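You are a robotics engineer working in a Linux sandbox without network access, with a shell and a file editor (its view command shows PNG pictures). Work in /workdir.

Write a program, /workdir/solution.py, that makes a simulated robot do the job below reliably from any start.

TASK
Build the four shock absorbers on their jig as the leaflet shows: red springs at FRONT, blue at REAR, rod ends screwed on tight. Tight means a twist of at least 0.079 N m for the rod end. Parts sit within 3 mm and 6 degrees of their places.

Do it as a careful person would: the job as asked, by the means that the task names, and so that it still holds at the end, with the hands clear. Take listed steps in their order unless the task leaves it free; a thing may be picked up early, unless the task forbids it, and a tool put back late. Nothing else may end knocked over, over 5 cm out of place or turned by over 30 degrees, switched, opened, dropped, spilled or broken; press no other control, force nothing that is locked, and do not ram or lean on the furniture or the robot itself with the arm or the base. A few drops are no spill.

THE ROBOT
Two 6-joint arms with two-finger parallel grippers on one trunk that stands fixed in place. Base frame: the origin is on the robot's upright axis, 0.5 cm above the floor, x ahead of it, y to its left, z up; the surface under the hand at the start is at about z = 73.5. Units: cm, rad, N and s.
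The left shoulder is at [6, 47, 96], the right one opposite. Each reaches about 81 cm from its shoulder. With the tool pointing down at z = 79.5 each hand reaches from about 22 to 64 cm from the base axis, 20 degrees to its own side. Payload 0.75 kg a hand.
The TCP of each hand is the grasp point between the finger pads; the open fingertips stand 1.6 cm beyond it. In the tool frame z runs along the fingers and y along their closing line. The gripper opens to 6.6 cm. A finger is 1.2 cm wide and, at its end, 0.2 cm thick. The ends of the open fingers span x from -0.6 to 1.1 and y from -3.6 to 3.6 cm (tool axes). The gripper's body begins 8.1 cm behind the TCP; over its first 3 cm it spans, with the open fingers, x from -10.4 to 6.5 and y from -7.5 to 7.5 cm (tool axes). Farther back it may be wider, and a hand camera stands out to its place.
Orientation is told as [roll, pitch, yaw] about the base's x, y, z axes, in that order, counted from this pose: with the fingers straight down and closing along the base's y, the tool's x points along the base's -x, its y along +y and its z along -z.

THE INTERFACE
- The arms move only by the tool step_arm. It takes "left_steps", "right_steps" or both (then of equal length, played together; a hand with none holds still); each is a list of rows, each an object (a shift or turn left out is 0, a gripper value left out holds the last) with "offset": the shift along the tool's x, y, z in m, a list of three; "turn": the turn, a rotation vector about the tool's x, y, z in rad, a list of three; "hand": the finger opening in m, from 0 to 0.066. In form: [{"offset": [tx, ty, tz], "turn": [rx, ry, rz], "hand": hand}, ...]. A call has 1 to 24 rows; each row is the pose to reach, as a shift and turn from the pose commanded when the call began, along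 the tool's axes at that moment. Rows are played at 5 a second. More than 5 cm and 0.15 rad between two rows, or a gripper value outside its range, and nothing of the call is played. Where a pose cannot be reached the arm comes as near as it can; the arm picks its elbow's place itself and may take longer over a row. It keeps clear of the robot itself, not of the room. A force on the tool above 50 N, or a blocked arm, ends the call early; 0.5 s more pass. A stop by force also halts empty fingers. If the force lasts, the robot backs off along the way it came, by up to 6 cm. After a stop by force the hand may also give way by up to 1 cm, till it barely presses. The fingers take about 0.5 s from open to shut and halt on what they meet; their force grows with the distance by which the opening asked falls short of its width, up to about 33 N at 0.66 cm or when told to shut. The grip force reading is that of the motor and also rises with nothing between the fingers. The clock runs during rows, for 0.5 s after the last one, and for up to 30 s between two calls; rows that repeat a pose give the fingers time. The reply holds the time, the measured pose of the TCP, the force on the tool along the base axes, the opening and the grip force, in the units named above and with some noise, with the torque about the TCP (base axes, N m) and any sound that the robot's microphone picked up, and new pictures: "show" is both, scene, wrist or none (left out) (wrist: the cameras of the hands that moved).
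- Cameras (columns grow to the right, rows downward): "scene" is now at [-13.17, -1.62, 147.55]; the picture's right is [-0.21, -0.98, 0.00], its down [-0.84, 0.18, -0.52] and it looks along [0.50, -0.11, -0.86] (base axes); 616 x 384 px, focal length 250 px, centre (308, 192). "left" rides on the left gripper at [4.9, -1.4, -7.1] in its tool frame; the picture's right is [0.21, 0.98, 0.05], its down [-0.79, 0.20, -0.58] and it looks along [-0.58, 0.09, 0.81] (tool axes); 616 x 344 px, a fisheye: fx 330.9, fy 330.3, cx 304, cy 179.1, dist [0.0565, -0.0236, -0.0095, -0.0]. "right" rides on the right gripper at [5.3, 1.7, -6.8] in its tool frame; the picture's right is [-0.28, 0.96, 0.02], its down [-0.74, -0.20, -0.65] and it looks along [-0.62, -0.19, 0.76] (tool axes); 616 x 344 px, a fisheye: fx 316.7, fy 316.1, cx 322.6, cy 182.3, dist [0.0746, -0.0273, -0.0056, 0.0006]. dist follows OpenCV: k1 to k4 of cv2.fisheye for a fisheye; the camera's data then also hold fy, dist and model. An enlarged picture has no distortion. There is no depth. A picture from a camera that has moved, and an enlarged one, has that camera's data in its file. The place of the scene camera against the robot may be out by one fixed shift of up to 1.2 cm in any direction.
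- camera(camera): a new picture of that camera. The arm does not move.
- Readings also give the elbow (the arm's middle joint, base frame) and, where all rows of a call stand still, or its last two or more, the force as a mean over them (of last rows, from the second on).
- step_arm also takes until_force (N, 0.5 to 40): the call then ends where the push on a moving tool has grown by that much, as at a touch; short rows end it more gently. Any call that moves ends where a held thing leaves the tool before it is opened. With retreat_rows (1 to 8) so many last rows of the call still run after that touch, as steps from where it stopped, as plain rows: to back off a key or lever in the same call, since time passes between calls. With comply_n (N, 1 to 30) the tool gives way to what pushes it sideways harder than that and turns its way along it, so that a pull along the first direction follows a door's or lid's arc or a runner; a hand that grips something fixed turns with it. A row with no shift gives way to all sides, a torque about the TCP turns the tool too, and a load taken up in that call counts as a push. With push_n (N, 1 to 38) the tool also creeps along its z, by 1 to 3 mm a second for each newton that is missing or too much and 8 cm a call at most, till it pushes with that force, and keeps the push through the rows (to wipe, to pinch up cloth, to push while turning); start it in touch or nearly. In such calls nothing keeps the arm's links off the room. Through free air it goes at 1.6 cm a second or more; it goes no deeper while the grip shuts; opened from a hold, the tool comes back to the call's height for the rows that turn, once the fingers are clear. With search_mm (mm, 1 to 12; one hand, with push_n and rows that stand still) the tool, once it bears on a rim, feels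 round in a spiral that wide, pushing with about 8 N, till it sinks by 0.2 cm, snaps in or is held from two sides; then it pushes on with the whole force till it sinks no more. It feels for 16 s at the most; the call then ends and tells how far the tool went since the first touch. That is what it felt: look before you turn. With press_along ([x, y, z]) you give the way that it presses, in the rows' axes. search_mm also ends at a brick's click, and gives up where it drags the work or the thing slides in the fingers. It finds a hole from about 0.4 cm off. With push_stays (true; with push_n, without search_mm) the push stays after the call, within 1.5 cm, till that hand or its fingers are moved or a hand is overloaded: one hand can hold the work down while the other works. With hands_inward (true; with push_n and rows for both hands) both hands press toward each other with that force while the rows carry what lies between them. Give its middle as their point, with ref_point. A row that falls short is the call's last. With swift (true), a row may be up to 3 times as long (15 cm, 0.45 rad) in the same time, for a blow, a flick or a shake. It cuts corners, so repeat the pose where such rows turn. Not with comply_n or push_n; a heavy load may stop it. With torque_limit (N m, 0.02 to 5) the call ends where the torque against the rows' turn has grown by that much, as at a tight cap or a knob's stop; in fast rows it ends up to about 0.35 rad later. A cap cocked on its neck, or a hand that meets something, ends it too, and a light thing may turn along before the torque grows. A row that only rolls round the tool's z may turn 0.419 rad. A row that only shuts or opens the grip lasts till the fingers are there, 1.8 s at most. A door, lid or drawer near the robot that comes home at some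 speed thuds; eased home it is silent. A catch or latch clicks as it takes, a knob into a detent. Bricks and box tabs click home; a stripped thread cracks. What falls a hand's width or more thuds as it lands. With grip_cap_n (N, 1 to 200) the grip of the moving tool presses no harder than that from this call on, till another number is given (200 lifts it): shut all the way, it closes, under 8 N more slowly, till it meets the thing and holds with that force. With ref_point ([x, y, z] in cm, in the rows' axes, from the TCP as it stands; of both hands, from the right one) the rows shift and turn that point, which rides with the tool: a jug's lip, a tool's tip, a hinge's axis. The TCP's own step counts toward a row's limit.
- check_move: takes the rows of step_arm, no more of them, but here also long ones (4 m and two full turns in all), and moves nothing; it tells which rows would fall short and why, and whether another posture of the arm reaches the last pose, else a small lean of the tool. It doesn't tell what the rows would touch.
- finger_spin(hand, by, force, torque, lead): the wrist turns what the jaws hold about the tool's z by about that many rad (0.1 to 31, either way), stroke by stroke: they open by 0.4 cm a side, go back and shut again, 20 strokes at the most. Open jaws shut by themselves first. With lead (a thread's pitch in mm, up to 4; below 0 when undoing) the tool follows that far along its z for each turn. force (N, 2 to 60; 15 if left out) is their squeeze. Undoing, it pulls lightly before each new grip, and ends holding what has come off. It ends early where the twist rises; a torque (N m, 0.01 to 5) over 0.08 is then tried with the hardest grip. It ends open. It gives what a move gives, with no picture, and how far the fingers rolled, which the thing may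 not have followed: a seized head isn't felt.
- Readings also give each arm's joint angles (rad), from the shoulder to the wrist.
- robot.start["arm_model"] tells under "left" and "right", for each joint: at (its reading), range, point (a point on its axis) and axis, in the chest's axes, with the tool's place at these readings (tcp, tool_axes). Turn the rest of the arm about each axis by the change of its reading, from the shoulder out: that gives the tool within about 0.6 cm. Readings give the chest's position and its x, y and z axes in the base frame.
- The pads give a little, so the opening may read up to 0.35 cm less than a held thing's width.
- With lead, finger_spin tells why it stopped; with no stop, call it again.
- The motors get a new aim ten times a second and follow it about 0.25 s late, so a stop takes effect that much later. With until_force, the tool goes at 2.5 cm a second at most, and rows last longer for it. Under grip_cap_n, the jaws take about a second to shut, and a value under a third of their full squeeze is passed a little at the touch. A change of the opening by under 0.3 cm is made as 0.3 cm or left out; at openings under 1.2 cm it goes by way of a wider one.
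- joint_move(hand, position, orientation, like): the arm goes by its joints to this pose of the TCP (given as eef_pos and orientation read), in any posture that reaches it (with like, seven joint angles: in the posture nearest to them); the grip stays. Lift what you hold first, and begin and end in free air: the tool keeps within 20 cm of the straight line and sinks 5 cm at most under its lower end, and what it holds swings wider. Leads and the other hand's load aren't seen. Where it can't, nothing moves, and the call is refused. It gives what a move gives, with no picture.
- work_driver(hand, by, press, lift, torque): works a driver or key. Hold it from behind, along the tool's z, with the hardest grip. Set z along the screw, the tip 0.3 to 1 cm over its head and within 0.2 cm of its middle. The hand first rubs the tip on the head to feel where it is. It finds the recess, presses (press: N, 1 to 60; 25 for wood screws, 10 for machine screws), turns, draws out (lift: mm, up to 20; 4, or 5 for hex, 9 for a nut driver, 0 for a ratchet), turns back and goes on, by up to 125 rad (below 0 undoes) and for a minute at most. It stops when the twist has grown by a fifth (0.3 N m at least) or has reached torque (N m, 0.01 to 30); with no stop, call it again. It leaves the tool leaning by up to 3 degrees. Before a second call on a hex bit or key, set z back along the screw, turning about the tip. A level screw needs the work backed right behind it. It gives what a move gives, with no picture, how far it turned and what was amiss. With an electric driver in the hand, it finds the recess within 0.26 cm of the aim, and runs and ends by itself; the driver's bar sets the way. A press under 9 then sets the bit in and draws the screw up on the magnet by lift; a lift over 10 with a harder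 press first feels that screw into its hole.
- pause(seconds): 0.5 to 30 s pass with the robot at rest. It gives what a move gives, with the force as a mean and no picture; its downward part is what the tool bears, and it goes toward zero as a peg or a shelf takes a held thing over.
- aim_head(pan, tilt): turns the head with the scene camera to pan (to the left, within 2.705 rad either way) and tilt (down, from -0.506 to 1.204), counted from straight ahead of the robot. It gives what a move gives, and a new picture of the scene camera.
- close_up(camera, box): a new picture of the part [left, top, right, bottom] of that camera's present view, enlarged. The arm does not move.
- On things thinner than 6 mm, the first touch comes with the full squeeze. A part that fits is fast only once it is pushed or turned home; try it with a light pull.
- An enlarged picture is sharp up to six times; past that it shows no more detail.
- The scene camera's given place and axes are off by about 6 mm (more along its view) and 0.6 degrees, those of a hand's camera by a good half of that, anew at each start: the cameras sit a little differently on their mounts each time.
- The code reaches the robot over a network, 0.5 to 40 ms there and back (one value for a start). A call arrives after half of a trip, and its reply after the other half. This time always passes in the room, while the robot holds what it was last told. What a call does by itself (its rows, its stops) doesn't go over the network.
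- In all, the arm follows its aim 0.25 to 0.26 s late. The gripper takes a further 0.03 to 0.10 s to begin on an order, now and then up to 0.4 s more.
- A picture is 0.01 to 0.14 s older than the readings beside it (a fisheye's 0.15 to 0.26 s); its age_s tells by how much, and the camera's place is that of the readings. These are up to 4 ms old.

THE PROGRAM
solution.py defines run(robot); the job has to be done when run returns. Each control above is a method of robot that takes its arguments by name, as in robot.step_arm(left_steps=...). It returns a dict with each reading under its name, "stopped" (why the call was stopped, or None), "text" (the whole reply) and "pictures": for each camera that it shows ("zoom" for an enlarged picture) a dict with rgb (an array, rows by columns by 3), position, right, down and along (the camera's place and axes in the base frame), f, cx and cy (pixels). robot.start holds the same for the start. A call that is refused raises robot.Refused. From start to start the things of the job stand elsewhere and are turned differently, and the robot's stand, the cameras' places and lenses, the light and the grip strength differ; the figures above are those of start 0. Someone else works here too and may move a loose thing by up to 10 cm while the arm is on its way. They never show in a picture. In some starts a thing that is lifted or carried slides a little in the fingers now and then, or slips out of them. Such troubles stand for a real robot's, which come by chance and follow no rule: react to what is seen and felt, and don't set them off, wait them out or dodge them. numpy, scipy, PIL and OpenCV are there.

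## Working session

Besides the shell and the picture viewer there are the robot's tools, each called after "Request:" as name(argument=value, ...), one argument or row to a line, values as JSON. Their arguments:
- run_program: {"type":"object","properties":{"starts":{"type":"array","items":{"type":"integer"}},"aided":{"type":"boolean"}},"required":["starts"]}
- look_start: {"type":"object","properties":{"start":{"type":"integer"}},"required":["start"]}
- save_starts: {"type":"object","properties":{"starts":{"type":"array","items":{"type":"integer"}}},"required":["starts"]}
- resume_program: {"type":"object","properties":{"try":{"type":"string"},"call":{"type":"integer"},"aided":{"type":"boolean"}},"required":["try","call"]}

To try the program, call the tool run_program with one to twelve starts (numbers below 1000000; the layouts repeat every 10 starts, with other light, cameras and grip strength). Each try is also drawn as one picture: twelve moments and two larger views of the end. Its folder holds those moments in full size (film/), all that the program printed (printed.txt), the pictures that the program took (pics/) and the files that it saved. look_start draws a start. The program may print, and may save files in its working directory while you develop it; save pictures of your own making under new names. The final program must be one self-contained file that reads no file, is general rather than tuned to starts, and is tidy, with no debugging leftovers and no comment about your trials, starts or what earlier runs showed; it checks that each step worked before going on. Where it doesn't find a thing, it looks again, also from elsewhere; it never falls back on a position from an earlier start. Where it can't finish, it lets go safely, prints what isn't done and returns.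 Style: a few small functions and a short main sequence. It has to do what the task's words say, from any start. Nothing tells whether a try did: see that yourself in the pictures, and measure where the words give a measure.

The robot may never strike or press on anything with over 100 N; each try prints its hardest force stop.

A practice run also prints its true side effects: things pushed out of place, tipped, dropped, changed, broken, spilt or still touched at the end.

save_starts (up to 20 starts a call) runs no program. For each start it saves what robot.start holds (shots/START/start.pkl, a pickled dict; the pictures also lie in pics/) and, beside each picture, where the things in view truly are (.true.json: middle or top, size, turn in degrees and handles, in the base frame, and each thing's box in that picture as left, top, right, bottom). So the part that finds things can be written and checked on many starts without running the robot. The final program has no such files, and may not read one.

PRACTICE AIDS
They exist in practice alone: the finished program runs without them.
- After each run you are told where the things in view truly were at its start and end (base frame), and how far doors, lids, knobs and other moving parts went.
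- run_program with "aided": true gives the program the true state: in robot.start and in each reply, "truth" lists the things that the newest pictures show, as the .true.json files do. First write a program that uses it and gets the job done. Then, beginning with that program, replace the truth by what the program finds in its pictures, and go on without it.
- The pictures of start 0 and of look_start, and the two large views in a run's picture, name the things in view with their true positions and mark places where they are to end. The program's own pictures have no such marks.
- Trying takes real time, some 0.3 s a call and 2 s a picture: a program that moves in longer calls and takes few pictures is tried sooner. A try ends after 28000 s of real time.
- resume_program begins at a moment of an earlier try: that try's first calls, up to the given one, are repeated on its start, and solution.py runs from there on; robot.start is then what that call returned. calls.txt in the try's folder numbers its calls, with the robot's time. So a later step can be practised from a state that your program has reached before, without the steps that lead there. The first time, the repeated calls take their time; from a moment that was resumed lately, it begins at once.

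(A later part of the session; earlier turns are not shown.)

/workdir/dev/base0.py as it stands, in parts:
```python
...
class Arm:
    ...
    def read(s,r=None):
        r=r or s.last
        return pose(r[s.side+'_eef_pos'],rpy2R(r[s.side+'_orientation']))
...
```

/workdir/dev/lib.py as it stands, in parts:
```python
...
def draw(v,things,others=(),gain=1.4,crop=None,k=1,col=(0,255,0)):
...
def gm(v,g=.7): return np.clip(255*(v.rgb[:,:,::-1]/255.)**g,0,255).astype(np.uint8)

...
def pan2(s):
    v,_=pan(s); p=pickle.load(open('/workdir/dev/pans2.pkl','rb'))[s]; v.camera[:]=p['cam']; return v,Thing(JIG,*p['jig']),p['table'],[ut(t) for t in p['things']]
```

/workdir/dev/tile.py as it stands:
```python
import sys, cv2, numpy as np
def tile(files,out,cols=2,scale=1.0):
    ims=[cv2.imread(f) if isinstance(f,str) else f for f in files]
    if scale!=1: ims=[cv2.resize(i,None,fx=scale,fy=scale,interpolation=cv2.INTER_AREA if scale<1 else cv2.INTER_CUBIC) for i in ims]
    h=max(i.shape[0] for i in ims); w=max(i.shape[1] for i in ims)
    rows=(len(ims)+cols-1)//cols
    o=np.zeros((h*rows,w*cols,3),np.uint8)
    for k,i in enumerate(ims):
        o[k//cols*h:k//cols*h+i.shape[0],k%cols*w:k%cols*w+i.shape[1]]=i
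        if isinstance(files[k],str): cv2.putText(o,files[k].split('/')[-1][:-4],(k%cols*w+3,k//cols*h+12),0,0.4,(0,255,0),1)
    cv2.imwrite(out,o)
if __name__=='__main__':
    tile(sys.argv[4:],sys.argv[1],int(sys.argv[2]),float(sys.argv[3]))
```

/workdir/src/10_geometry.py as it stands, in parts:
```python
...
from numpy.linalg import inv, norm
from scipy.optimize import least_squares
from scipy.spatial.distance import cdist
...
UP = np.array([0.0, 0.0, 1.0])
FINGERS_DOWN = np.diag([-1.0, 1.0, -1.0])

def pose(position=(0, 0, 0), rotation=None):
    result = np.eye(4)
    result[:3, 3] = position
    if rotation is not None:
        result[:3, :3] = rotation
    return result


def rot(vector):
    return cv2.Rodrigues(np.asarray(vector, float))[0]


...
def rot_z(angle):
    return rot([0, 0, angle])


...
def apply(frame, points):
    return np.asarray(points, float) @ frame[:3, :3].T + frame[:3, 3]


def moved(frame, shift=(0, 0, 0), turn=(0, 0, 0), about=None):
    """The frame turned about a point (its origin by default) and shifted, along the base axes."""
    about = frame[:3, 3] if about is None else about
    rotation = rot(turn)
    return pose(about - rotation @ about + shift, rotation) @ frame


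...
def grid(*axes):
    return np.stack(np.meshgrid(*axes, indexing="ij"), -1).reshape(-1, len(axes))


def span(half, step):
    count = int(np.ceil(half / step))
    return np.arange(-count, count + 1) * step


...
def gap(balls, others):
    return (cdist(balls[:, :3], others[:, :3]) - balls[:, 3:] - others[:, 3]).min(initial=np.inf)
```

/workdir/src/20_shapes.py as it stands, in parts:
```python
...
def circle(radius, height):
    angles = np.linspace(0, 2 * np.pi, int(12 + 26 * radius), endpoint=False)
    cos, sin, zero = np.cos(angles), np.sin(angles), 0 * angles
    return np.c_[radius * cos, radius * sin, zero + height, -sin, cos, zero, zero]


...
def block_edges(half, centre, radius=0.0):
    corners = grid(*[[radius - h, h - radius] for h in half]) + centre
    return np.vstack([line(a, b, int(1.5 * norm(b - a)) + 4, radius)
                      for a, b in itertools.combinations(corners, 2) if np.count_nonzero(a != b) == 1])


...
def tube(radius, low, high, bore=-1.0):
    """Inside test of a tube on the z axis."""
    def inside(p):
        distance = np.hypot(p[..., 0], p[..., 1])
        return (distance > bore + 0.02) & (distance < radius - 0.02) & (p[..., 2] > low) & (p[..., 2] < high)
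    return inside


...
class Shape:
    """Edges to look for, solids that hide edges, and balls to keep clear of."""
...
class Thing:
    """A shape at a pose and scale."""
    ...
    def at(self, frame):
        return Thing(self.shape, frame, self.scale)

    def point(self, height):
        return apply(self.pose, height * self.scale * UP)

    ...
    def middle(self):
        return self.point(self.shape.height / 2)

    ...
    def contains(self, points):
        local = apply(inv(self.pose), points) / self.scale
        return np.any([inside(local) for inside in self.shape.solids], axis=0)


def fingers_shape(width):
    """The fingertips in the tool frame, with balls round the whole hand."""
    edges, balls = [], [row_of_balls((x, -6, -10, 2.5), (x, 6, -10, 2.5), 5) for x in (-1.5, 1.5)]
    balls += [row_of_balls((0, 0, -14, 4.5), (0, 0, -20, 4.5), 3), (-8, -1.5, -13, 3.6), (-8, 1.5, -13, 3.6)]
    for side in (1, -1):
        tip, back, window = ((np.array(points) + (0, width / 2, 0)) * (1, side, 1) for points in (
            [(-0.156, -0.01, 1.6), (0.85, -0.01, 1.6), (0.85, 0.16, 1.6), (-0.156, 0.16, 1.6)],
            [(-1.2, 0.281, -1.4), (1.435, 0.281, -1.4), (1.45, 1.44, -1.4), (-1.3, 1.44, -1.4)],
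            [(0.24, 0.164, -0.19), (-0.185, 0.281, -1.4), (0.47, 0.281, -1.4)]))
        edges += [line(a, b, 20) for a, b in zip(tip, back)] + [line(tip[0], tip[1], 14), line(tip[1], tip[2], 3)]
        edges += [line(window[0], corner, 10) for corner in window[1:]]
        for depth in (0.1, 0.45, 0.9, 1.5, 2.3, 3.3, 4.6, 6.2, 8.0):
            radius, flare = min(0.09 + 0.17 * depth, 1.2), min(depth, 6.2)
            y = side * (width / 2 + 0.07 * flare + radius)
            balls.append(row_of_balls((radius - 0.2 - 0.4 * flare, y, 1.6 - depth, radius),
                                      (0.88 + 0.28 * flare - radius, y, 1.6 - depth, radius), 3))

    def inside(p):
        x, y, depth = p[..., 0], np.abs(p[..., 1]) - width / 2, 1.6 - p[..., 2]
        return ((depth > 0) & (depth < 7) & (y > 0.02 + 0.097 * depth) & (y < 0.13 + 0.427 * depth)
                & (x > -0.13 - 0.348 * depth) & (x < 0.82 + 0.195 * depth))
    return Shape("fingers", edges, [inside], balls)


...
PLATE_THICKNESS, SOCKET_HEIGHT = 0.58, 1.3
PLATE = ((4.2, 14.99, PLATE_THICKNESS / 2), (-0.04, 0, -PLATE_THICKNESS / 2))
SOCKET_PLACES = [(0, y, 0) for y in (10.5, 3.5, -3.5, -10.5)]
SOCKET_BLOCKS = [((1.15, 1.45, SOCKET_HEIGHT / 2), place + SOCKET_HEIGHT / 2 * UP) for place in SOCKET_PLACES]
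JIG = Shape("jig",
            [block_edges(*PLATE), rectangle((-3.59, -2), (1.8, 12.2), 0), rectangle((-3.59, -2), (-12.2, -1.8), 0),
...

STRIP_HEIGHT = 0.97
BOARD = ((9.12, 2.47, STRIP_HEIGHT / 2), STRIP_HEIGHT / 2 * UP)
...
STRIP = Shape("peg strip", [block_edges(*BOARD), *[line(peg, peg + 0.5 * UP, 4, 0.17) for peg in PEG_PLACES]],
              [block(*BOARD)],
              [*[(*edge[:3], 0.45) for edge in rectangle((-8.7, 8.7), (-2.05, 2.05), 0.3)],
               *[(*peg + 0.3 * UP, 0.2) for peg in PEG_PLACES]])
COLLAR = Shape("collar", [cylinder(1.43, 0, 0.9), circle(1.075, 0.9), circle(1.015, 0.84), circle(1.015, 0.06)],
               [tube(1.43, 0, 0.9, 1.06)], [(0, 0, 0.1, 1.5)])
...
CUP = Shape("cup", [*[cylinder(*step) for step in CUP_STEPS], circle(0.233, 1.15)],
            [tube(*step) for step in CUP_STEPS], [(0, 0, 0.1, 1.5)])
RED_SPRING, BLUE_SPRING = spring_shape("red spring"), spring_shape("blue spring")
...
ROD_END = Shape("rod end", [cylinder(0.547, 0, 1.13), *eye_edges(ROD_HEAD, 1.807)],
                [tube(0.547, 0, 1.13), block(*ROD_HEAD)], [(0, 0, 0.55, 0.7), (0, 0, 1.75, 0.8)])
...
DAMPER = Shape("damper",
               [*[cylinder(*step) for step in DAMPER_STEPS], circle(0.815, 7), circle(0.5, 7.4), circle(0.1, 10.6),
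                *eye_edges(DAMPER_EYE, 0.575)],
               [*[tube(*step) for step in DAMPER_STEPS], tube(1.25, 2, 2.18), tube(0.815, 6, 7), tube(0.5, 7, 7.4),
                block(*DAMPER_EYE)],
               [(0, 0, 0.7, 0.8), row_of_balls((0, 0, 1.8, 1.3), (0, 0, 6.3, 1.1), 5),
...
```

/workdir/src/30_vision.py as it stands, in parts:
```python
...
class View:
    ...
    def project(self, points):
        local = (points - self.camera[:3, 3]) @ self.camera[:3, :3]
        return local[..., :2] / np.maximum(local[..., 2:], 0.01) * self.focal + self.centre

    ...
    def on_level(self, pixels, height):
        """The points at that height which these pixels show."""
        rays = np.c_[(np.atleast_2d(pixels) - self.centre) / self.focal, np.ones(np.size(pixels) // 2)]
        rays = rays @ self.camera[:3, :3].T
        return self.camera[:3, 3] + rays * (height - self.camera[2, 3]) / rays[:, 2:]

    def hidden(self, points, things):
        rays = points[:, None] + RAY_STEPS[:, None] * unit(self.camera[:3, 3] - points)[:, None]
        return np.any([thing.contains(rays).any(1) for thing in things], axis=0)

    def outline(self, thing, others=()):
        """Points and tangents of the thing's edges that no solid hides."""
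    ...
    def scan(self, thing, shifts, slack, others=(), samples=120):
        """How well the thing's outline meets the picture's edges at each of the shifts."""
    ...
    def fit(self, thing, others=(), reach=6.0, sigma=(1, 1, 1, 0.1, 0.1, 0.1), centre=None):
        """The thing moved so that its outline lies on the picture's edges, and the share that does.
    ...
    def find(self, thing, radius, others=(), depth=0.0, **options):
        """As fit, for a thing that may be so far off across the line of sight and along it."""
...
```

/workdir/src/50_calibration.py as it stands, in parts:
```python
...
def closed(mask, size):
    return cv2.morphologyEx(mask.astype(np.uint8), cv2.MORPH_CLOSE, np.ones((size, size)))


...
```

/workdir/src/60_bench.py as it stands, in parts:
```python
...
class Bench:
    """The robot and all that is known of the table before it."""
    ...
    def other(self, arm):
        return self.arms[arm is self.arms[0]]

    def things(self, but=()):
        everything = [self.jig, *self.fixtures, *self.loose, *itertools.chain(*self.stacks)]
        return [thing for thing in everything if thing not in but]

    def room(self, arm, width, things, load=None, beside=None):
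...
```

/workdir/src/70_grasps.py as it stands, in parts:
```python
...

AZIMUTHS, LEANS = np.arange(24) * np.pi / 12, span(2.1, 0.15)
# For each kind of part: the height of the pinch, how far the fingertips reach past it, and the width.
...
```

View /workdir/dev/a.png

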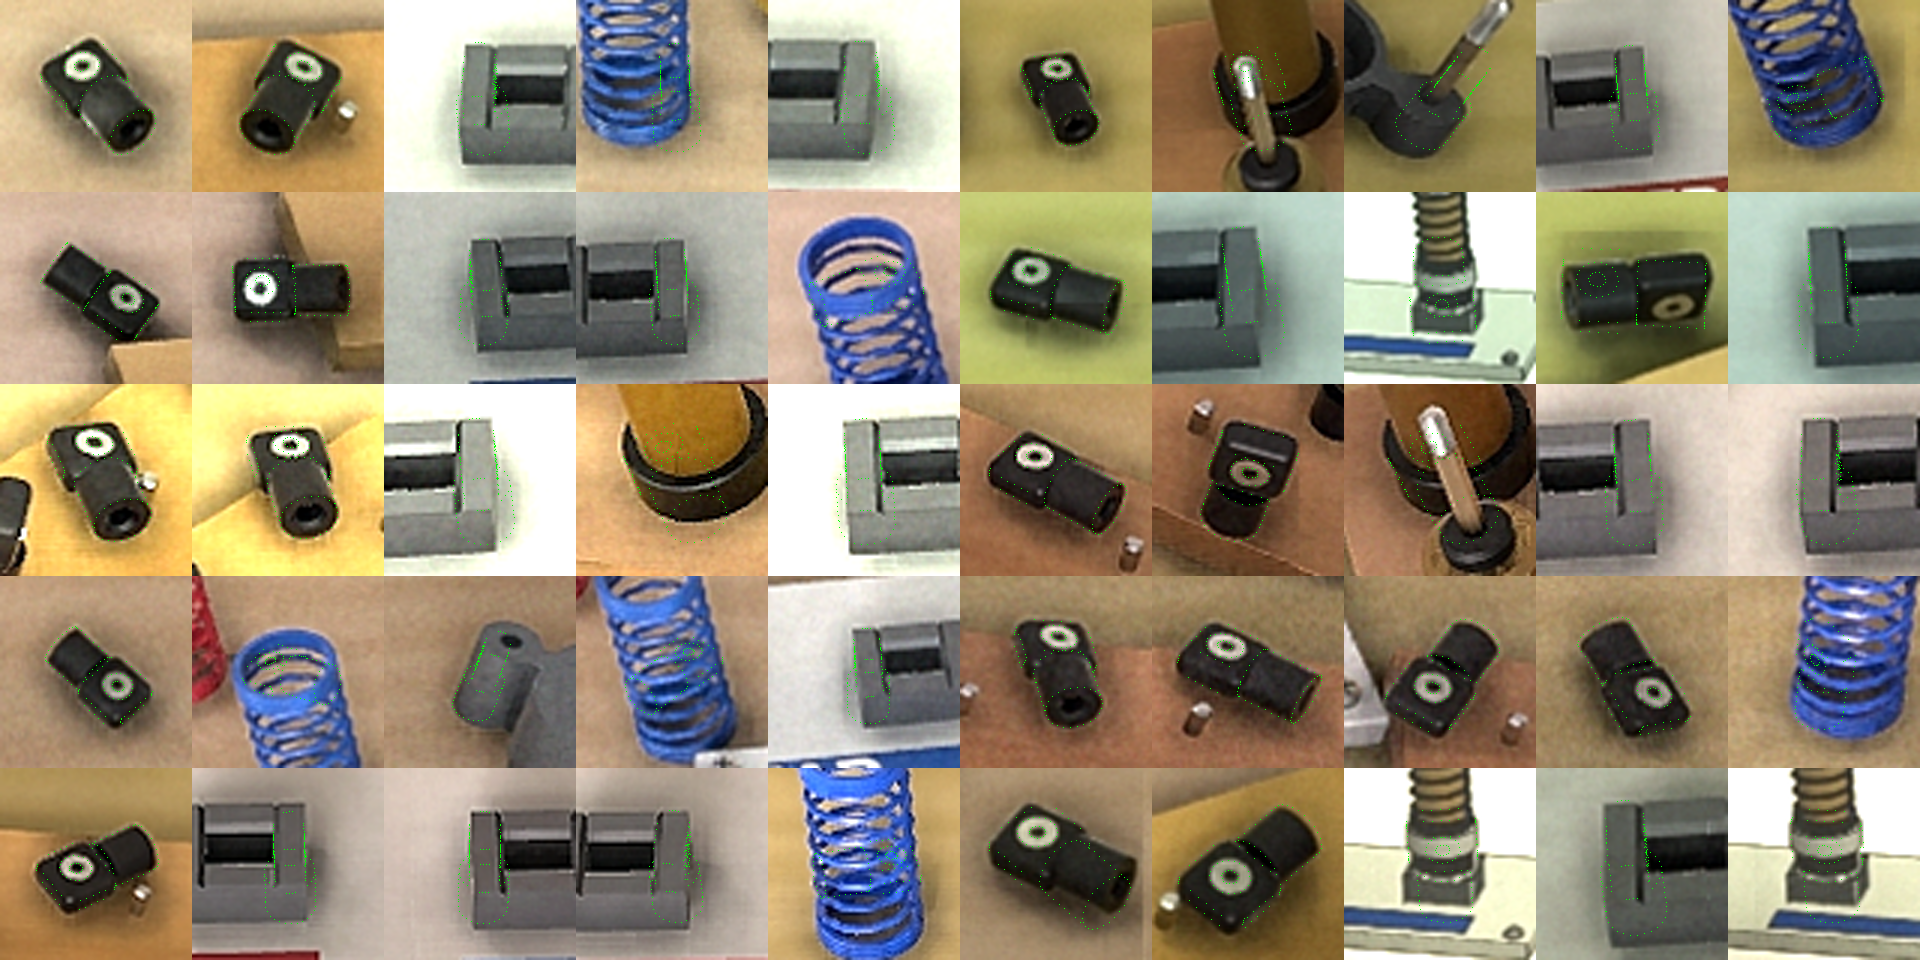

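```bash
cd /workdir; cat > src/55_survey.py <<'E'
# ---------------------------------------------------------------- finding the parts

COUNTS = {DAMPER: 4, RED_SPRING: 2, BLUE_SPRING: 2, CUP: 4, COLLAR: 4, ROD_END: 4}
LEAST_SCORES = {DAMPER: 0.78, RED_SPRING: 0.75, BLUE_SPRING: 0.75, CUP: 0.98, COLLAR: 0.98, ROD_END: 0.85}
USUAL_TILTS = {DAMPER: [0], RED_SPRING: [0], BLUE_SPRING: [0], CUP: [0, np.pi], COLLAR: [0], ROD_END: [0, 1.71]}
FALLEN_TILTS = {DAMPER: [1.63], RED_SPRING: [1.57], BLUE_SPRING: [1.57], CUP: [1.57], COLLAR: [1.57],
                ROD_END: [1.2, 2.2]}
TABLE_MAP = np.arange(18, 90, 0.5), np.arange(-78, 58, 0.5)


class Colours:
    """Masks, at half size, of where a picture has the colour of each kind of part, judged against the table."""

    def __init__(self, view):
        self.view = view
        small = cv2.pyrDown(view.rgb)
        table = cv2.medianBlur(np.pad(small[::8, ::8], ((20, 20), (20, 20), (0, 0)), "reflect"), 41)[20:-20, 20:-20]
        self.yellowness = np.log((small[..., 0] + 2.0) / (small[..., 2] + 2.0))
        tint = np.log((small + 2.0) / (cv2.resize(table, small.shape[1::-1]) + 2.0))
        red, green, blue = np.moveaxis(tint, 2, 0)
        yellow = closed((red - blue > 0.25) & (green - blue > 0.15), 7)
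        self.masks = {DAMPER: yellow, CUP: yellow,
                      RED_SPRING: closed((red - green > 0.35) & (red + blue - 2 * green > 0.2), 15),
                      BLUE_SPRING: closed((blue - red > 0.75) & (blue > -0.3), 15),
                      COLLAR: closed((blue - red > 0.1) & (blue > -0.4), 17),
                      ROD_END: closed((red < -0.6) & (green < -0.5), 7)}
        self.rough = closed(cv2.morphologyEx(tint, cv2.MORPH_GRADIENT, np.ones((3, 3))).max(2) > 0.2, 9)

    def sample(self, image, points):
        columns, rows = np.clip(self.view.project(points) // 2, 0, np.array(image.shape[::-1]) - 1).astype(int).T
        return image[rows, columns]

    def cover(self, things, margin=0):
        """The mask of what the things cover."""
        mask = np.zeros_like(self.rough)
        for thing in things:
            hull = cv2.convexHull(np.round(self.view.project(self.view.outline(thing)[0]) / 2).astype(np.int32))
            cv2.polylines(cv2.fillConvexPoly(mask, hull, 1), [hull], True, 1, 2 * margin + 1)
        return mask

    def spots(self, shape, known):
        """Pixels all over the unexplained patches of the part's colour, from the likeliest on."""
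        mask = cv2.pyrDown((self.masks[shape] > self.cover(known, 1)).astype(np.float32))
        response = (mask > 0.5) * (1 + cv2.GaussianBlur(mask, (0, 0), 2.5) - cv2.GaussianBlur(mask, (0, 0), 6))
        for _ in range(400):
            _, best, _, pixel = cv2.minMaxLoc(response)
            if best > 0:
                cv2.circle(response, pixel, int(4 + shape.height), 0, -1)
                yield 4 * np.array(pixel)

    def score(self, part, share):
        """The share of its outline that is seen, and half as much for a patch of its colour that has this outline."""
        mask, inside = self.masks[part.shape], self.cover([part])
        patch = mask & self.cover([part], 5)
        return share + 0.5 * cv2.countNonZero(patch & inside) / (cv2.countNonZero(patch | inside) + 1)


def resting_poses(shape, tilts):
    """The ways in which the shape can rest on the level 0."""
    for angle in tilts:
        axes = rot([angle, 0, 0])
        across = np.sqrt(1.0001 - (shape.edges[:, 3:6] @ axes[2]) ** 2)
        lowest = np.min(shape.edges[:, :3] @ axes[2] - np.abs(shape.edges[:, 6]) * across)
        if shape is DAMPER and not angle:
            lowest -= STAND_FLOOR
        for turn in AZIMUTHS if np.sin(angle) > 0.1 else AZIMUTHS[:12 if shape is ROD_END else 1]:
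            yield pose(-lowest * UP, rot_z(turn) @ axes)


def refine(colours, part, known):
    """The resting part fitted to the picture, and its score."""
    near = [thing for thing in known if norm(thing.middle - part.middle) < 10]
    part, share = colours.view.fit(part, near, 3, (0.3, 0.3, 0.01, 0.005, 0.005, 0.1), part.middle)
    return part, colours.score(part, share)


def guesses_at(bench, view, shape, pixel, frames):
    """The part near the pixel in each of the resting poses, with how well it meets the picture's edges."""
    floor, across = bench.floor(view.on_level(pixel, bench.table + 1.6)[0]), span(0.9 + 0.25 * shape.height, 0.13)
    shifts, guesses = grid(across, across, [0]), []
    for frame in frames:
        part = Thing(shape, pose(frame[:3, 3] * bench.scale + floor * UP, frame[:3, :3]), bench.scale)
        part = part.at(moved(part.pose, view.on_level(pixel, part.middle[2])[0] - part.middle))
        scores = view.scan(part, shifts, 2)
        guesses.append((part.at(moved(part.pose, shifts[scores.argmax()])), scores.max()))
    return guesses


def best_first(pairs):
    return sorted(pairs, key=lambda pair: -pair[1])


def search(bench, colours, shape, tilts):
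    """Adds the missing parts of this shape that the picture shows to the loose ones."""
    view, frames, known = colours.view, list(resting_poses(shape, tilts)), bench.parts()
    pixels = [pixel for pixel in colours.spots(shape, known) if bench.on_top(view.on_level(pixel, bench.table + 2)[0])]
    guesses = [guess for pixel in pixels[:20 + 100 // len(frames)]
               for guess in best_first(guesses_at(bench, view, shape, pixel, frames))[:6]]
    found = best_first(refine(colours, part, known) for part, _ in best_first(guesses)[:20 + 2 * len(frames)])
    for part, score in found:
        apart = all(gap(part.balls, other.balls) > -0.7 for other in bench.parts())
        if apart: SCORES.append((part, score))  # dev
        if score > LEAST_SCORES[shape] and apart and bench.missing(shape):
            bench.loose.append(part)


def find_strip(bench, view):
    places = np.array([place for place in grid(*TABLE_MAP, [bench.table]) if bench.on_top(place)])
    guesses = []
    for turn in np.arange(0, np.pi, 0.07):
        strip = Thing(STRIP, pose(places.mean(0), rot_z(turn)), bench.scale)
        scores = view.scan(strip, places - places.mean(0), 5, samples=40)
        guesses.append((strip.at(pose(places[scores.argmax()], rot_z(turn))), scores.max()))
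    fits = [view.find(strip, 1, sigma=(1, 1, 1, 0.001, 0.001, 0.1)) for strip, _ in best_first(guesses)[:8]]
    strip, share = best_first(fits)[0]
    strip = strip.at(pose(view.on_level(view.project(strip.point(0)), bench.table)[0], strip.pose[:3, :3]))
    print("strip", strip.pose[:3, 3], np.array([f[1] for f in fits]))  # dev
    return [strip] if share > 0.45 else []


def table_top(bench, colours):
    """A map of the table as far as it shows: its wood is more yellow than the leaflets and the jig's plate."""
    yellowness = colours.sample(colours.yellowness, grid(*TABLE_MAP, [bench.table])).reshape(len(TABLE_MAP[0]), -1)
    plate = colours.sample(colours.yellowness, apply(bench.jig.pose, grid([2.8], span(12, 1), [0])))
    wood = yellowness > (np.median(plate) + np.median(yellowness[10:90, 60:200])) / 2
    outlines, _ = cv2.findContours(1 - closed(~wood, 3), cv2.RETR_EXTERNAL, cv2.CHAIN_APPROX_SIMPLE)
    top = cv2.fillPoly(np.zeros(wood.shape, np.uint8), [max(outlines, key=cv2.contourArea)], 1)
    return binary_fill_holes(closed(top, 11))


def leaflets(bench):
    """Balls along the boards that lean back from where the table's far side is hidden."""
    ends = len(bench.top) - 1 - bench.top[::-1].argmax(0)
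    feet = [(TABLE_MAP[0][row], y) for row, y in zip(ends[::4], TABLE_MAP[1][::4]) if 58 < TABLE_MAP[0][row] < 84]
    return obstacle([(x + 2 + 0.5 * height, y, bench.table + height, 1.8) for x, y in feet for height in range(1, 30, 3)])


def clutter(bench, colours):
    """Balls on all else that lies on the table."""
    rough = colours.rough > colours.cover([bench.jig, *bench.strips, *bench.parts()], 7)
    rough = cv2.dilate(1 - closed(~rough, 2), np.ones((9, 9)))
    points = grid(TABLE_MAP[0][::3], TABLE_MAP[1][::3], [bench.table + 0.9])
    found = (colours.sample(rough, points) > 0) & binary_erosion(bench.top, iterations=4)[::3, ::3].ravel()
    return obstacle([(*point, 1.1) for point in points[found]])


def survey(bench, view):
    """Checks the known loose parts in the overview and looks for the missing ones."""
    colours = Colours(view)
    if bench.top is None:
        bench.top = table_top(bench, colours)
        bench.fixtures.append(leaflets(bench))
    if not any(view.fit(strip, reach=2)[1] > 0.45 for strip in bench.strips):
        bench.strips = find_strip(bench, view)
    bench.loose = [part for part in bench.loose if refine(colours, part, bench.parts([part]))[1] > LEAST_SCORES[part.shape]]
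    for shape, tilts in (*USUAL_TILTS.items(), *FALLEN_TILTS.items()):
        if bench.missing(shape):
            search(bench, colours, shape, tilts)
    bench.clutter = clutter(bench, colours)


SCORES = []  # dev
E
python3 - <<'E'
s=open('src/10_geometry.py').read()
s=s.replace('from scipy.optimize','from scipy.ndimage import binary_erosion, binary_fill_holes\nfrom scipy.optimize').replace('FINGERS_DOWN = np','AZIMUTHS = np.arange(24) * np.pi / 12\nFINGERS_DOWN = np')
open('src/10_geometry.py','w').write(s)
s=open('src/20_shapes.py').read()
s=s.replace('''def fingers_shape(width):''','''def obstacle(balls):
    return Thing(Shape("obstacle", [np.zeros(7)], [], [np.reshape(balls, (-1, 4))]), pose(), 1.0)


def fingers_shape(width):''').replace('STRIP_HEIGHT = 0.97','STRIP_HEIGHT, STAND_FLOOR = 0.97, 0.62')
open('src/20_shapes.py','w').write(s)
s=open('src/70_grasps.py').read()
s=s.replace('AZIMUTHS, LEANS = np.arange(24) * np.pi / 12, span(2.1, 0.15)','LEANS = span(2.1, 0.15)')
open('src/70_grasps.py','w').write(s)
s=open('src/60_bench.py').read()
s=s.replace('''    def things(self, but=()):
        everything = [self.jig, *self.fixtures, *self.loose, *itertools.chain(*self.stacks)]
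        return [thing for thing in everything if thing not in but]
''','''    def parts(self, but=()):
        return [part for part in itertools.chain(self.loose, *self.stacks) if part not in but]

    def things(self, but=()):
        return [self.jig, self.clutter, *self.strips, *self.fixtures, *self.parts(but)]

    def missing(self, shape):
        return COUNTS[shape] - sum(part.shape is shape for part in self.parts())

    def on_top(self, point):
        row, column = (int(2 * (x - axis[0]) + 0.5) for x, axis in zip(point, TABLE_MAP))
        return 0 <= row < self.top.shape[0] and 0 <= column < self.top.shape[1] and self.top[row, column]

    def floor(self, point):
        """The height of what a part rests on there."""
        for thing, height in (self.jig, PLATE_THICKNESS), *((strip, STRIP_HEIGHT) for strip in self.strips):
            if thing.contains(np.array([*point[:2], self.table + 0.3])):
                return self.table + height * self.scale
        return self.table
''')
open('src/60_bench.py','w').write(s)
E
cat > dev/sv2.py <<'E'
from lib import *
ims=[];maps=[];out=[]
for s in range(10):
    v,jig,z,T=pan2(s); b=Bench.__new__(Bench); b.table=z; b.jig=jig; b.scale=jig.scale; b.top=None; b.loose=[]; b.fixtures=[]; b.strips=[]; b.stacks=[[],[],[],[]]
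    t0=time.time(); SCORES.clear(); survey(b,v); print('==',s,round(time.time()-t0,1),[b.missing(k) for k in COUNTS],'err',max(min(norm(t.middle-p.middle) for p in b.loose if p.shape is t.shape) for t in T).round(2),len(b.clutter.balls),len(b.fixtures[0].balls))
    print(' | '.join(' '.join(['%d'%(100*q) for p,q in SCORES if p.shape is k][:COUNTS[k]+1]) for k in COUNTS))
    ims+=[draw(v,[p],crop=64,k=3,gain=1.8) for p,q in SCORES if p.shape is ROD_END][:5]
    G=grid(np.arange(88,16,-.3),np.arange(58,-75,-.3),[z]); U=v.project(G).reshape(240,-1,2).astype(np.float32)
    im=cv2.remap(cv2.GaussianBlur(gm(v,.8),(0,0),1.5),U,None,cv2.INTER_LINEAR)
    for t,c in ((b.clutter,(0,0,255)),(b.fixtures[0],(255,0,0)),*[(k,(0,255,0)) for k in b.strips]):
        for x,y,h,r in t.balls:
            if h<z+2: cv2.circle(im,(int((58-y)/.3),int((88-x)/.3)),int(r/.3),c)
    maps.append(im); out.append(dict(jig=(jig.pose,jig.scale),table=z,top=b.top,loose=[(t.shape.name,t.pose,t.scale) for t in b.loose],strips=[(t.shape.name,t.pose,t.scale) for t in b.strips],wall=b.fixtures[0].balls,clutter=b.clutter.balls))
tile(ims,'a.png',10); tile(maps,'b.png',4); pickle.dump(out,open('worlds.pkl','wb'))
E
cd dev; timeout 500 python3 sv2.py
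```

```text
strip [ 33.142 -29.706  73.5  ] [0.696 0.472 0.495 0.457 0.464 0.345 0.308 0.328]
== 0 6.9 [0, 0, 0, 0, 0, 0] err 0.3 206 240
103 103 102 102 60 | 105 105 46 | 104 103 45 | 133 132 127 113 | 119 114 114 111 71 | 112 109 103 103 79
strip [ 41.794 -27.429  74.6  ] [0.591 0.493 0.492 0.478 0.463 0.416 0.296 0.284]
== 1 7.0 [0, 0, 0, 0, 0, 0] err 0.5 173 290
92 91 87 87 53 | 105 105 47 | 96 95 50 | 131 130 128 123 70 | 127 124 123 120 77 | 112 109 108 104 86
strip [ 40.197 -39.034  74.3  ] [0.623 0.527 0.615 0.411 0.266 0.394 0.346 0.414]
== 2 7.0 [0, 0, 0, 0, 0, 0] err 0.36 161 320
103 98 97 95 77 | 106 105 46 | 101 97 43 | 137 136 129 129 70 | 116 116 112 109 78 | 108 103 102 92 89
strip [ 29.29 -23.35  74.1 ] [0.523 0.52  0.428 0.381 0.29  0.341 0.477 0.452]
== 3 9.7 [0, 0, 0, 1, 0, 0] err 20.88 181 250
92 89 88 88 71 | 104 97 45 | 104 99 47 | 136 133 133 85 82 | 120 120 117 116 | 108 104 104 90 89
strip [ 41.558 -30.304  74.5  ] [0.615 0.564 0.622 0.287 0.431 0.56  0.374 0.453]
== 4 6.8 [0, 0, 0, 0, 0, 0] err 0.21 187 300
108 107 104 99 59 | 108 103 46 | 104 102 52 | 130 127 125 121 | 129 126 125 121 | 109 108 101 89 88
strip [ 46.196 -35.301  73.4  ] [0.604 0.632 0.625 0.443 0.323 0.327 0.35  0.334]
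== 5 9.1 [0, 0, 0, 2, 0, 0] err 29.91 222 300
99 98 97 95 56 | 107 106 45 | 104 99 49 | 139 139 94 93 92 | 120 120 119 116 | 109 107 105 105 85
strip [ 52.287 -16.96   73.5  ] [0.709 0.525 0.496 0.54  0.536 0.326 0.481 0.478]
== 6 10.2 [0, 0, 0, 0, 0, 1] err 0.52 316 370
100 98 94 91 57 | 102 97 50 | 104 98 50 | 136 131 131 129 65 | 118 113 112 112 73 | 111 110 105 84 82
strip [ 45.462 -48.132  73.3  ] [0.579 0.556 0.443 0.328 0.326 0.41  0.351 0.436]
== 7 6.6 [0, 0, 0, 0, 0, 0] err 0.42 59 230
102 99 98 91 39 | 107 102 59 | 102 99 49 | 132 127 121 119 | 121 119 116 109 | 109 101 100 98 85
strip [ 49.253 -36.939  74.6  ] [0.577 0.621 0.615 0.583 0.419 0.333 0.324 0.421]
== 8 7.4 [0, 0, 0, 0, 0, 0] err 0.32 198 280
99 94 93 92 64 | 106 105 48 | 107 104 48 | 134 132 110 107 | 129 128 126 121 86 | 116 109 106 106 91
strip [ 43.944 -32.782  73.2  ] [0.555 0.547 0.433 0.458 0.5   0.456 0.292 0.368]
== 9 7.4 [0, 0, 0, 0, 0, 0] err 0.4 187 360
104 102 100 98 71 | 104 101 47 | 102 100 44 | 132 131 130 128 | 117 114 113 113 | 105 100 99 99 86
```

View /workdir/dev/a.png

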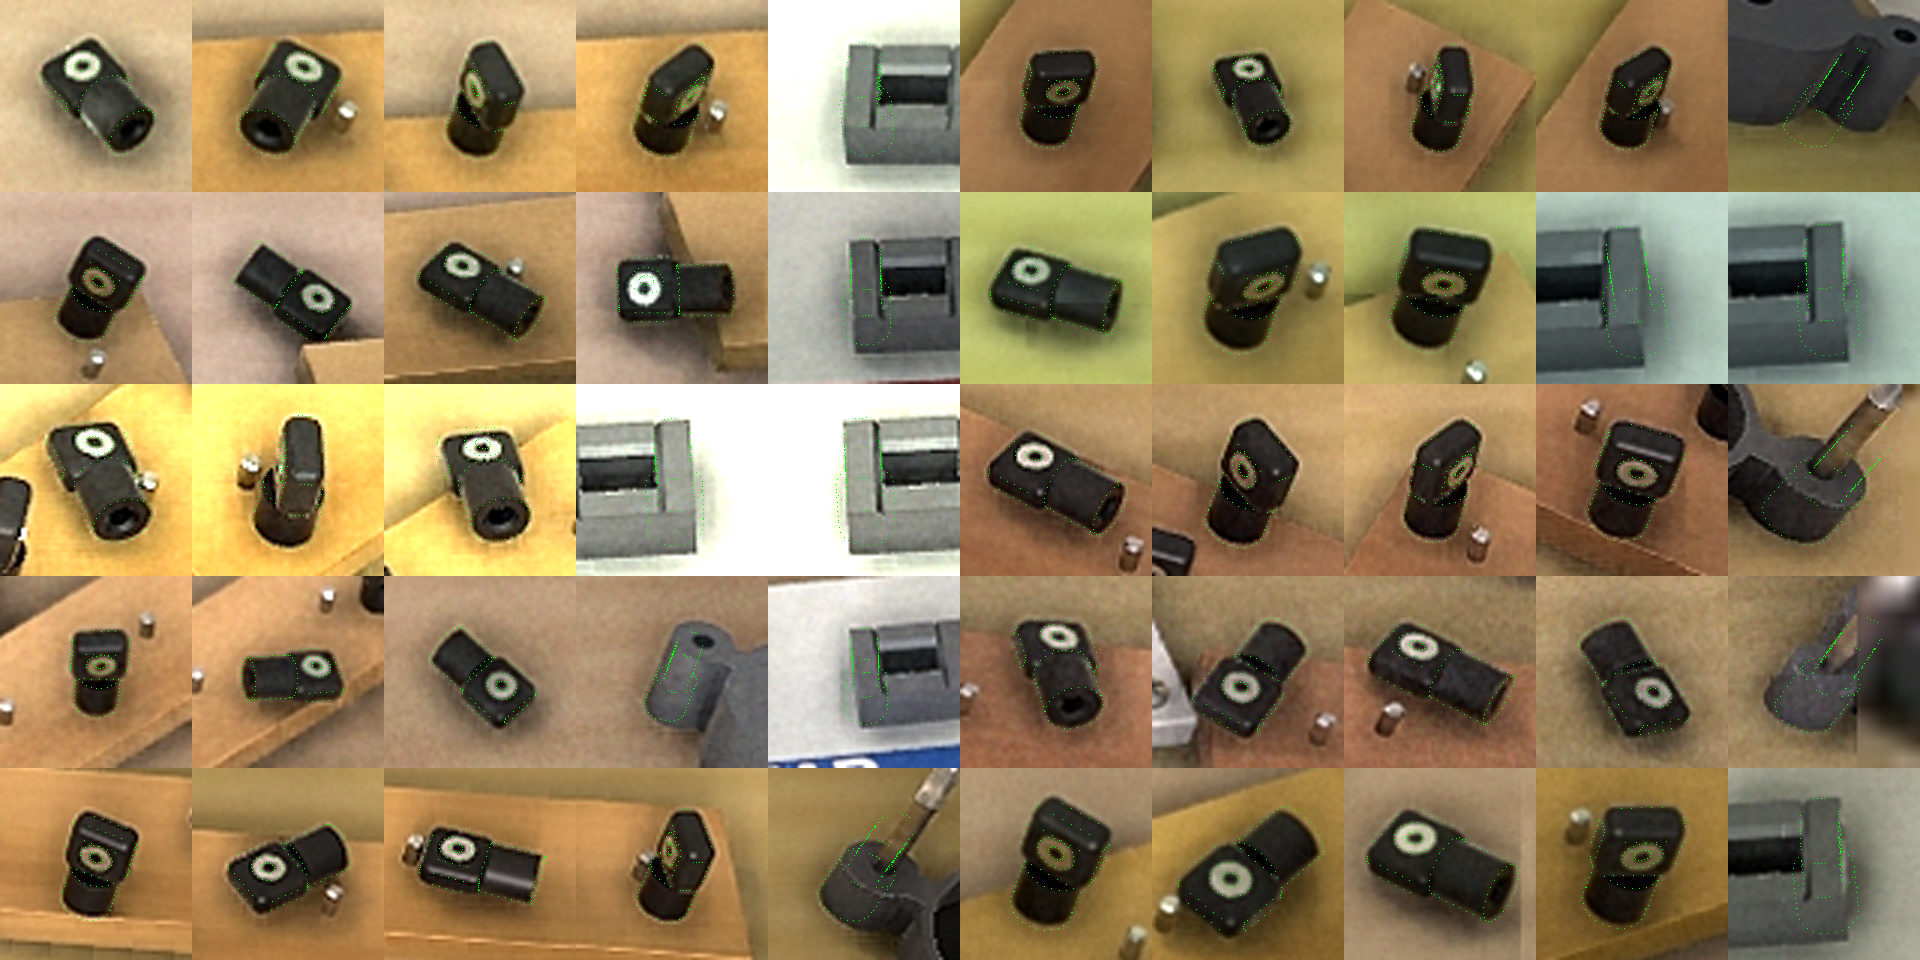

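View /workdir/dev/b.png

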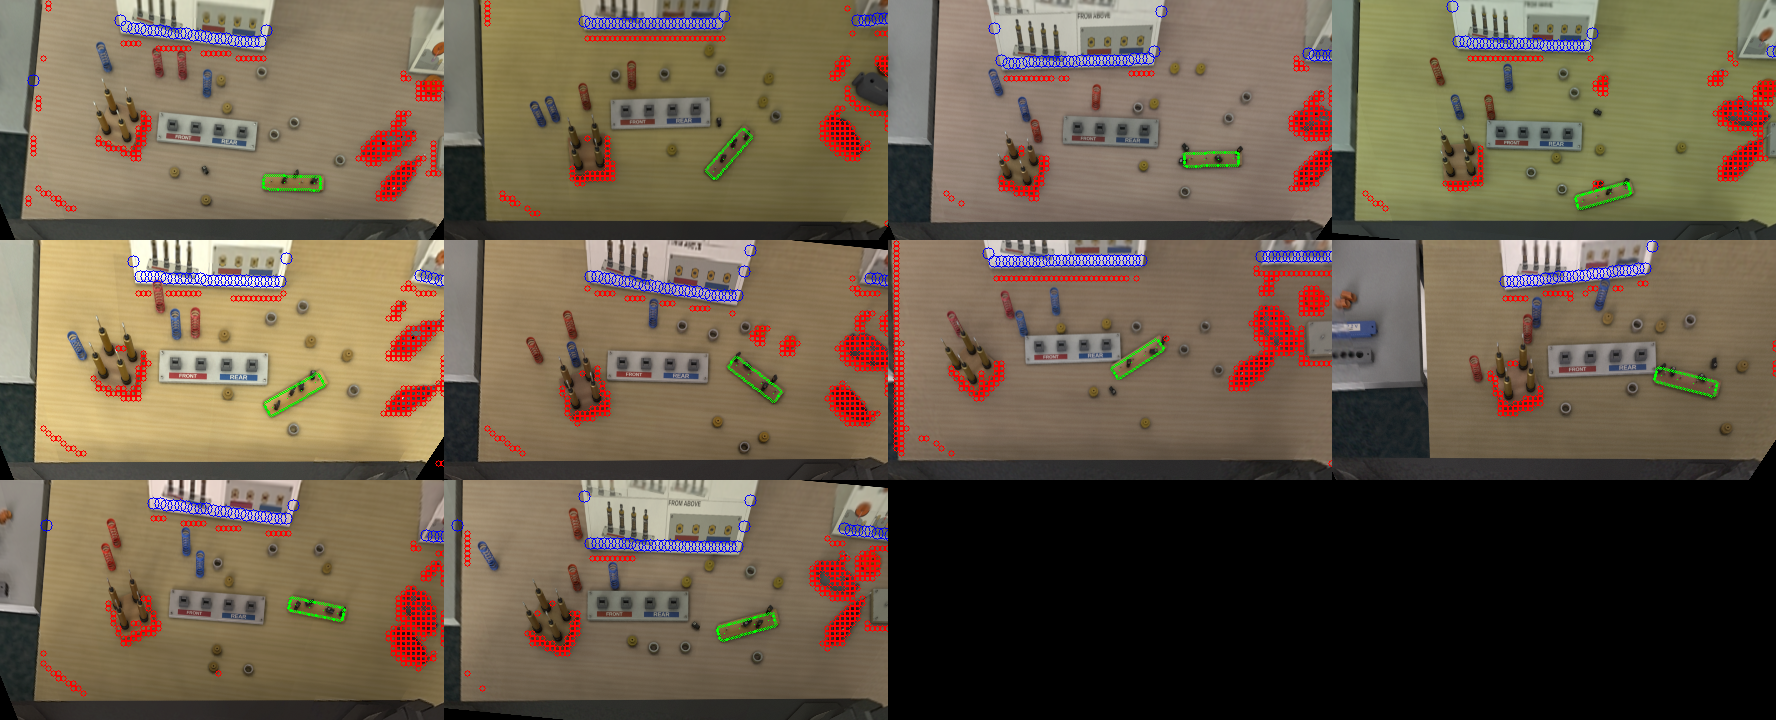

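```bash
cd /workdir; python3 - <<'E'
s=open('src/55_survey.py').read()
a=s.index('USUAL_TILTS = '); b=s.index('TABLE_MAP =')
s=s[:a]+'''# The tilts and rolls at which the parts usually rest, and those at which they may after a fall.
UPRIGHT, LYING = (0, 0), (np.pi / 2, 0)
USUAL_RESTS = dict.fromkeys(COUNTS, [UPRIGHT]) | {CUP: [UPRIGHT, (np.pi, 0)], ROD_END: [UPRIGHT, (1.71, 0), (1.5, 1.57)]}
FALLEN_RESTS = dict.fromkeys(COUNTS, [LYING]) | {DAMPER: [(1.63, 0)], ROD_END: [(1.2, 0), (2.2, 0), (1.6, 0.8), (1.6, -0.8)]}
'''+s[b:]
s=s.replace('USUAL_TILTS','USUAL_RESTS').replace('FALLEN_TILTS','FALLEN_RESTS').replace('shape, tilts','shape, rests')
s=s.replace('''    for angle in tilts:
        axes = rot([angle, 0, 0])
''','''    for angle, roll in rests:
        axes = rot([angle, 0, 0]) @ rot_z(roll)
''')
s=s.replace('self.cover([part], 5)','self.cover([part], 10)')
s=s.replace('''    part, share = colours.view.fit(part, near, 3, (0.3, 0.3, 0.01, 0.005, 0.005, 0.1), part.middle)
''','''    shifts = grid(span(0.5, 0.07), span(0.35, 0.07), [0])
    part = part.at(moved(part.pose, shifts[colours.view.scan(part, shifts, 1, near).argmax()]))
    part, share = colours.view.fit(part, near, 2, (0.3, 0.3, 0.01, 0.005, 0.005, 0.1), part.middle)
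''')
s=s.replace('''    pixels = [pixel for pixel in colours.spots(shape, known) if bench.on_top(view.on_level(pixel, bench.table + 2)[0])]
''','''    sockets = [Thing(SOCKET, bench.jig.pose @ pose(place * bench.scale), bench.scale) for place in SOCKET_PLACES]
    pixels = [pixel for pixel in colours.spots(shape, known + sockets)
              if bench.on_top(view.on_level(pixel, bench.table + 2)[0])]
''').replace('pixels[:20 + 100','pixels[:24 + 100')
s=s.replace('''    feet = [(TABLE_MAP[0][row], y) for row, y in zip(ends[::4], TABLE_MAP[1][::4]) if 58 < TABLE_MAP[0][row] < 84]
''','''    ends = TABLE_MAP[0][ends]
    feet = [(x, y) for x, beside, y in zip(ends[::4], ends[1::4], TABLE_MAP[1][::4]) if 58 < x < 84 and abs(x - beside) < 2]
''')
open('src/55_survey.py','w').write(s)
s=open('src/20_shapes.py').read()
s=s.replace('SOCKET_PLACES = [(0, y, 0) for y in (10.5, 3.5, -3.5, -10.5)]','SOCKET_PLACES = np.array([(0, y, 0) for y in (10.5, 3.5, -3.5, -10.5)])')
s=s.replace('JIG = Shape("jig",','SOCKET = Shape("socket", [block_edges(SOCKET_BLOCKS[0][0], SOCKET_HEIGHT / 2 * UP)], [tube(1, 0, 1)], [(0, 0, 0.3, 1.9)])\nJIG = Shape("jig",')
open('src/20_shapes.py','w').write(s)
E
cd dev; timeout 500 python3 sv2.py | grep -v strip
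```

```text
== 0 10.5 [0, 0, 0, 0, 0, 0] err 0.3 206 210
102 100 99 96 54 | 105 105 46 | 104 103 44 | 133 131 127 114 | 119 114 114 110 71 | 112 109 103 102 72
== 1 9.7 [0, 0, 0, 0, 0, 0] err 0.5 174 270
91 89 86 85 55 | 106 105 47 | 92 91 50 | 131 130 127 123 65 | 127 124 123 120 72 | 112 111 109 105 86
== 2 9.7 [0, 0, 0, 0, 0, 0] err 0.35 161 270
95 93 89 88 75 | 106 105 46 | 100 96 40 | 137 136 132 129 64 | 116 116 109 105 68 | 109 101 94 90 87
== 3 14.4 [0, 0, 0, 1, 0, 0] err 20.88 178 230
91 88 87 87 71 | 105 97 45 | 103 100 47 | 136 133 111 80 77 | 120 120 117 116 | 108 105 104 97 70
== 4 17.5 [0, 0, 0, 0, 0, 0] err 0.21 187 280
108 107 104 97 59 | 107 102 47 | 105 102 50 | 130 127 126 121 | 129 126 125 118 | 107 105 103 78 76
== 5 14.1 [0, 0, 0, 2, 0, 0] err 29.91 222 300
98 97 95 94 56 | 107 106 45 | 104 99 47 | 139 139 92 92 92 | 120 120 118 112 77 | 108 106 100 98 80
== 6 16.9 [0, 0, 0, 0, 0, 0] err 0.52 315 350
94 90 89 85 64 | 103 97 48 | 104 99 48 | 136 132 131 129 59 | 118 113 112 111 66 | 109 108 105 83 82
== 7 10.6 [0, 0, 0, 0, 0, 0] err 0.42 59 210
101 98 96 88 41 | 106 102 58 | 101 99 49 | 132 127 121 120 | 121 118 113 106 | 107 99 99 99 79
== 8 12.2 [0, 0, 0, 2, 0, 0] err 40.8 221 270
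97 91 91 90 61 | 102 101 48 | 105 102 48 | 134 133 87 83 82 | 129 128 126 121 79 | 115 109 107 104 84
== 9 10.9 [0, 0, 0, 0, 0, 0] err 0.4 187 320
98 97 94 90 72 | 103 101 45 | 102 101 41 | 132 131 130 128 | 118 113 113 112 | 105 100 100 93 73
```

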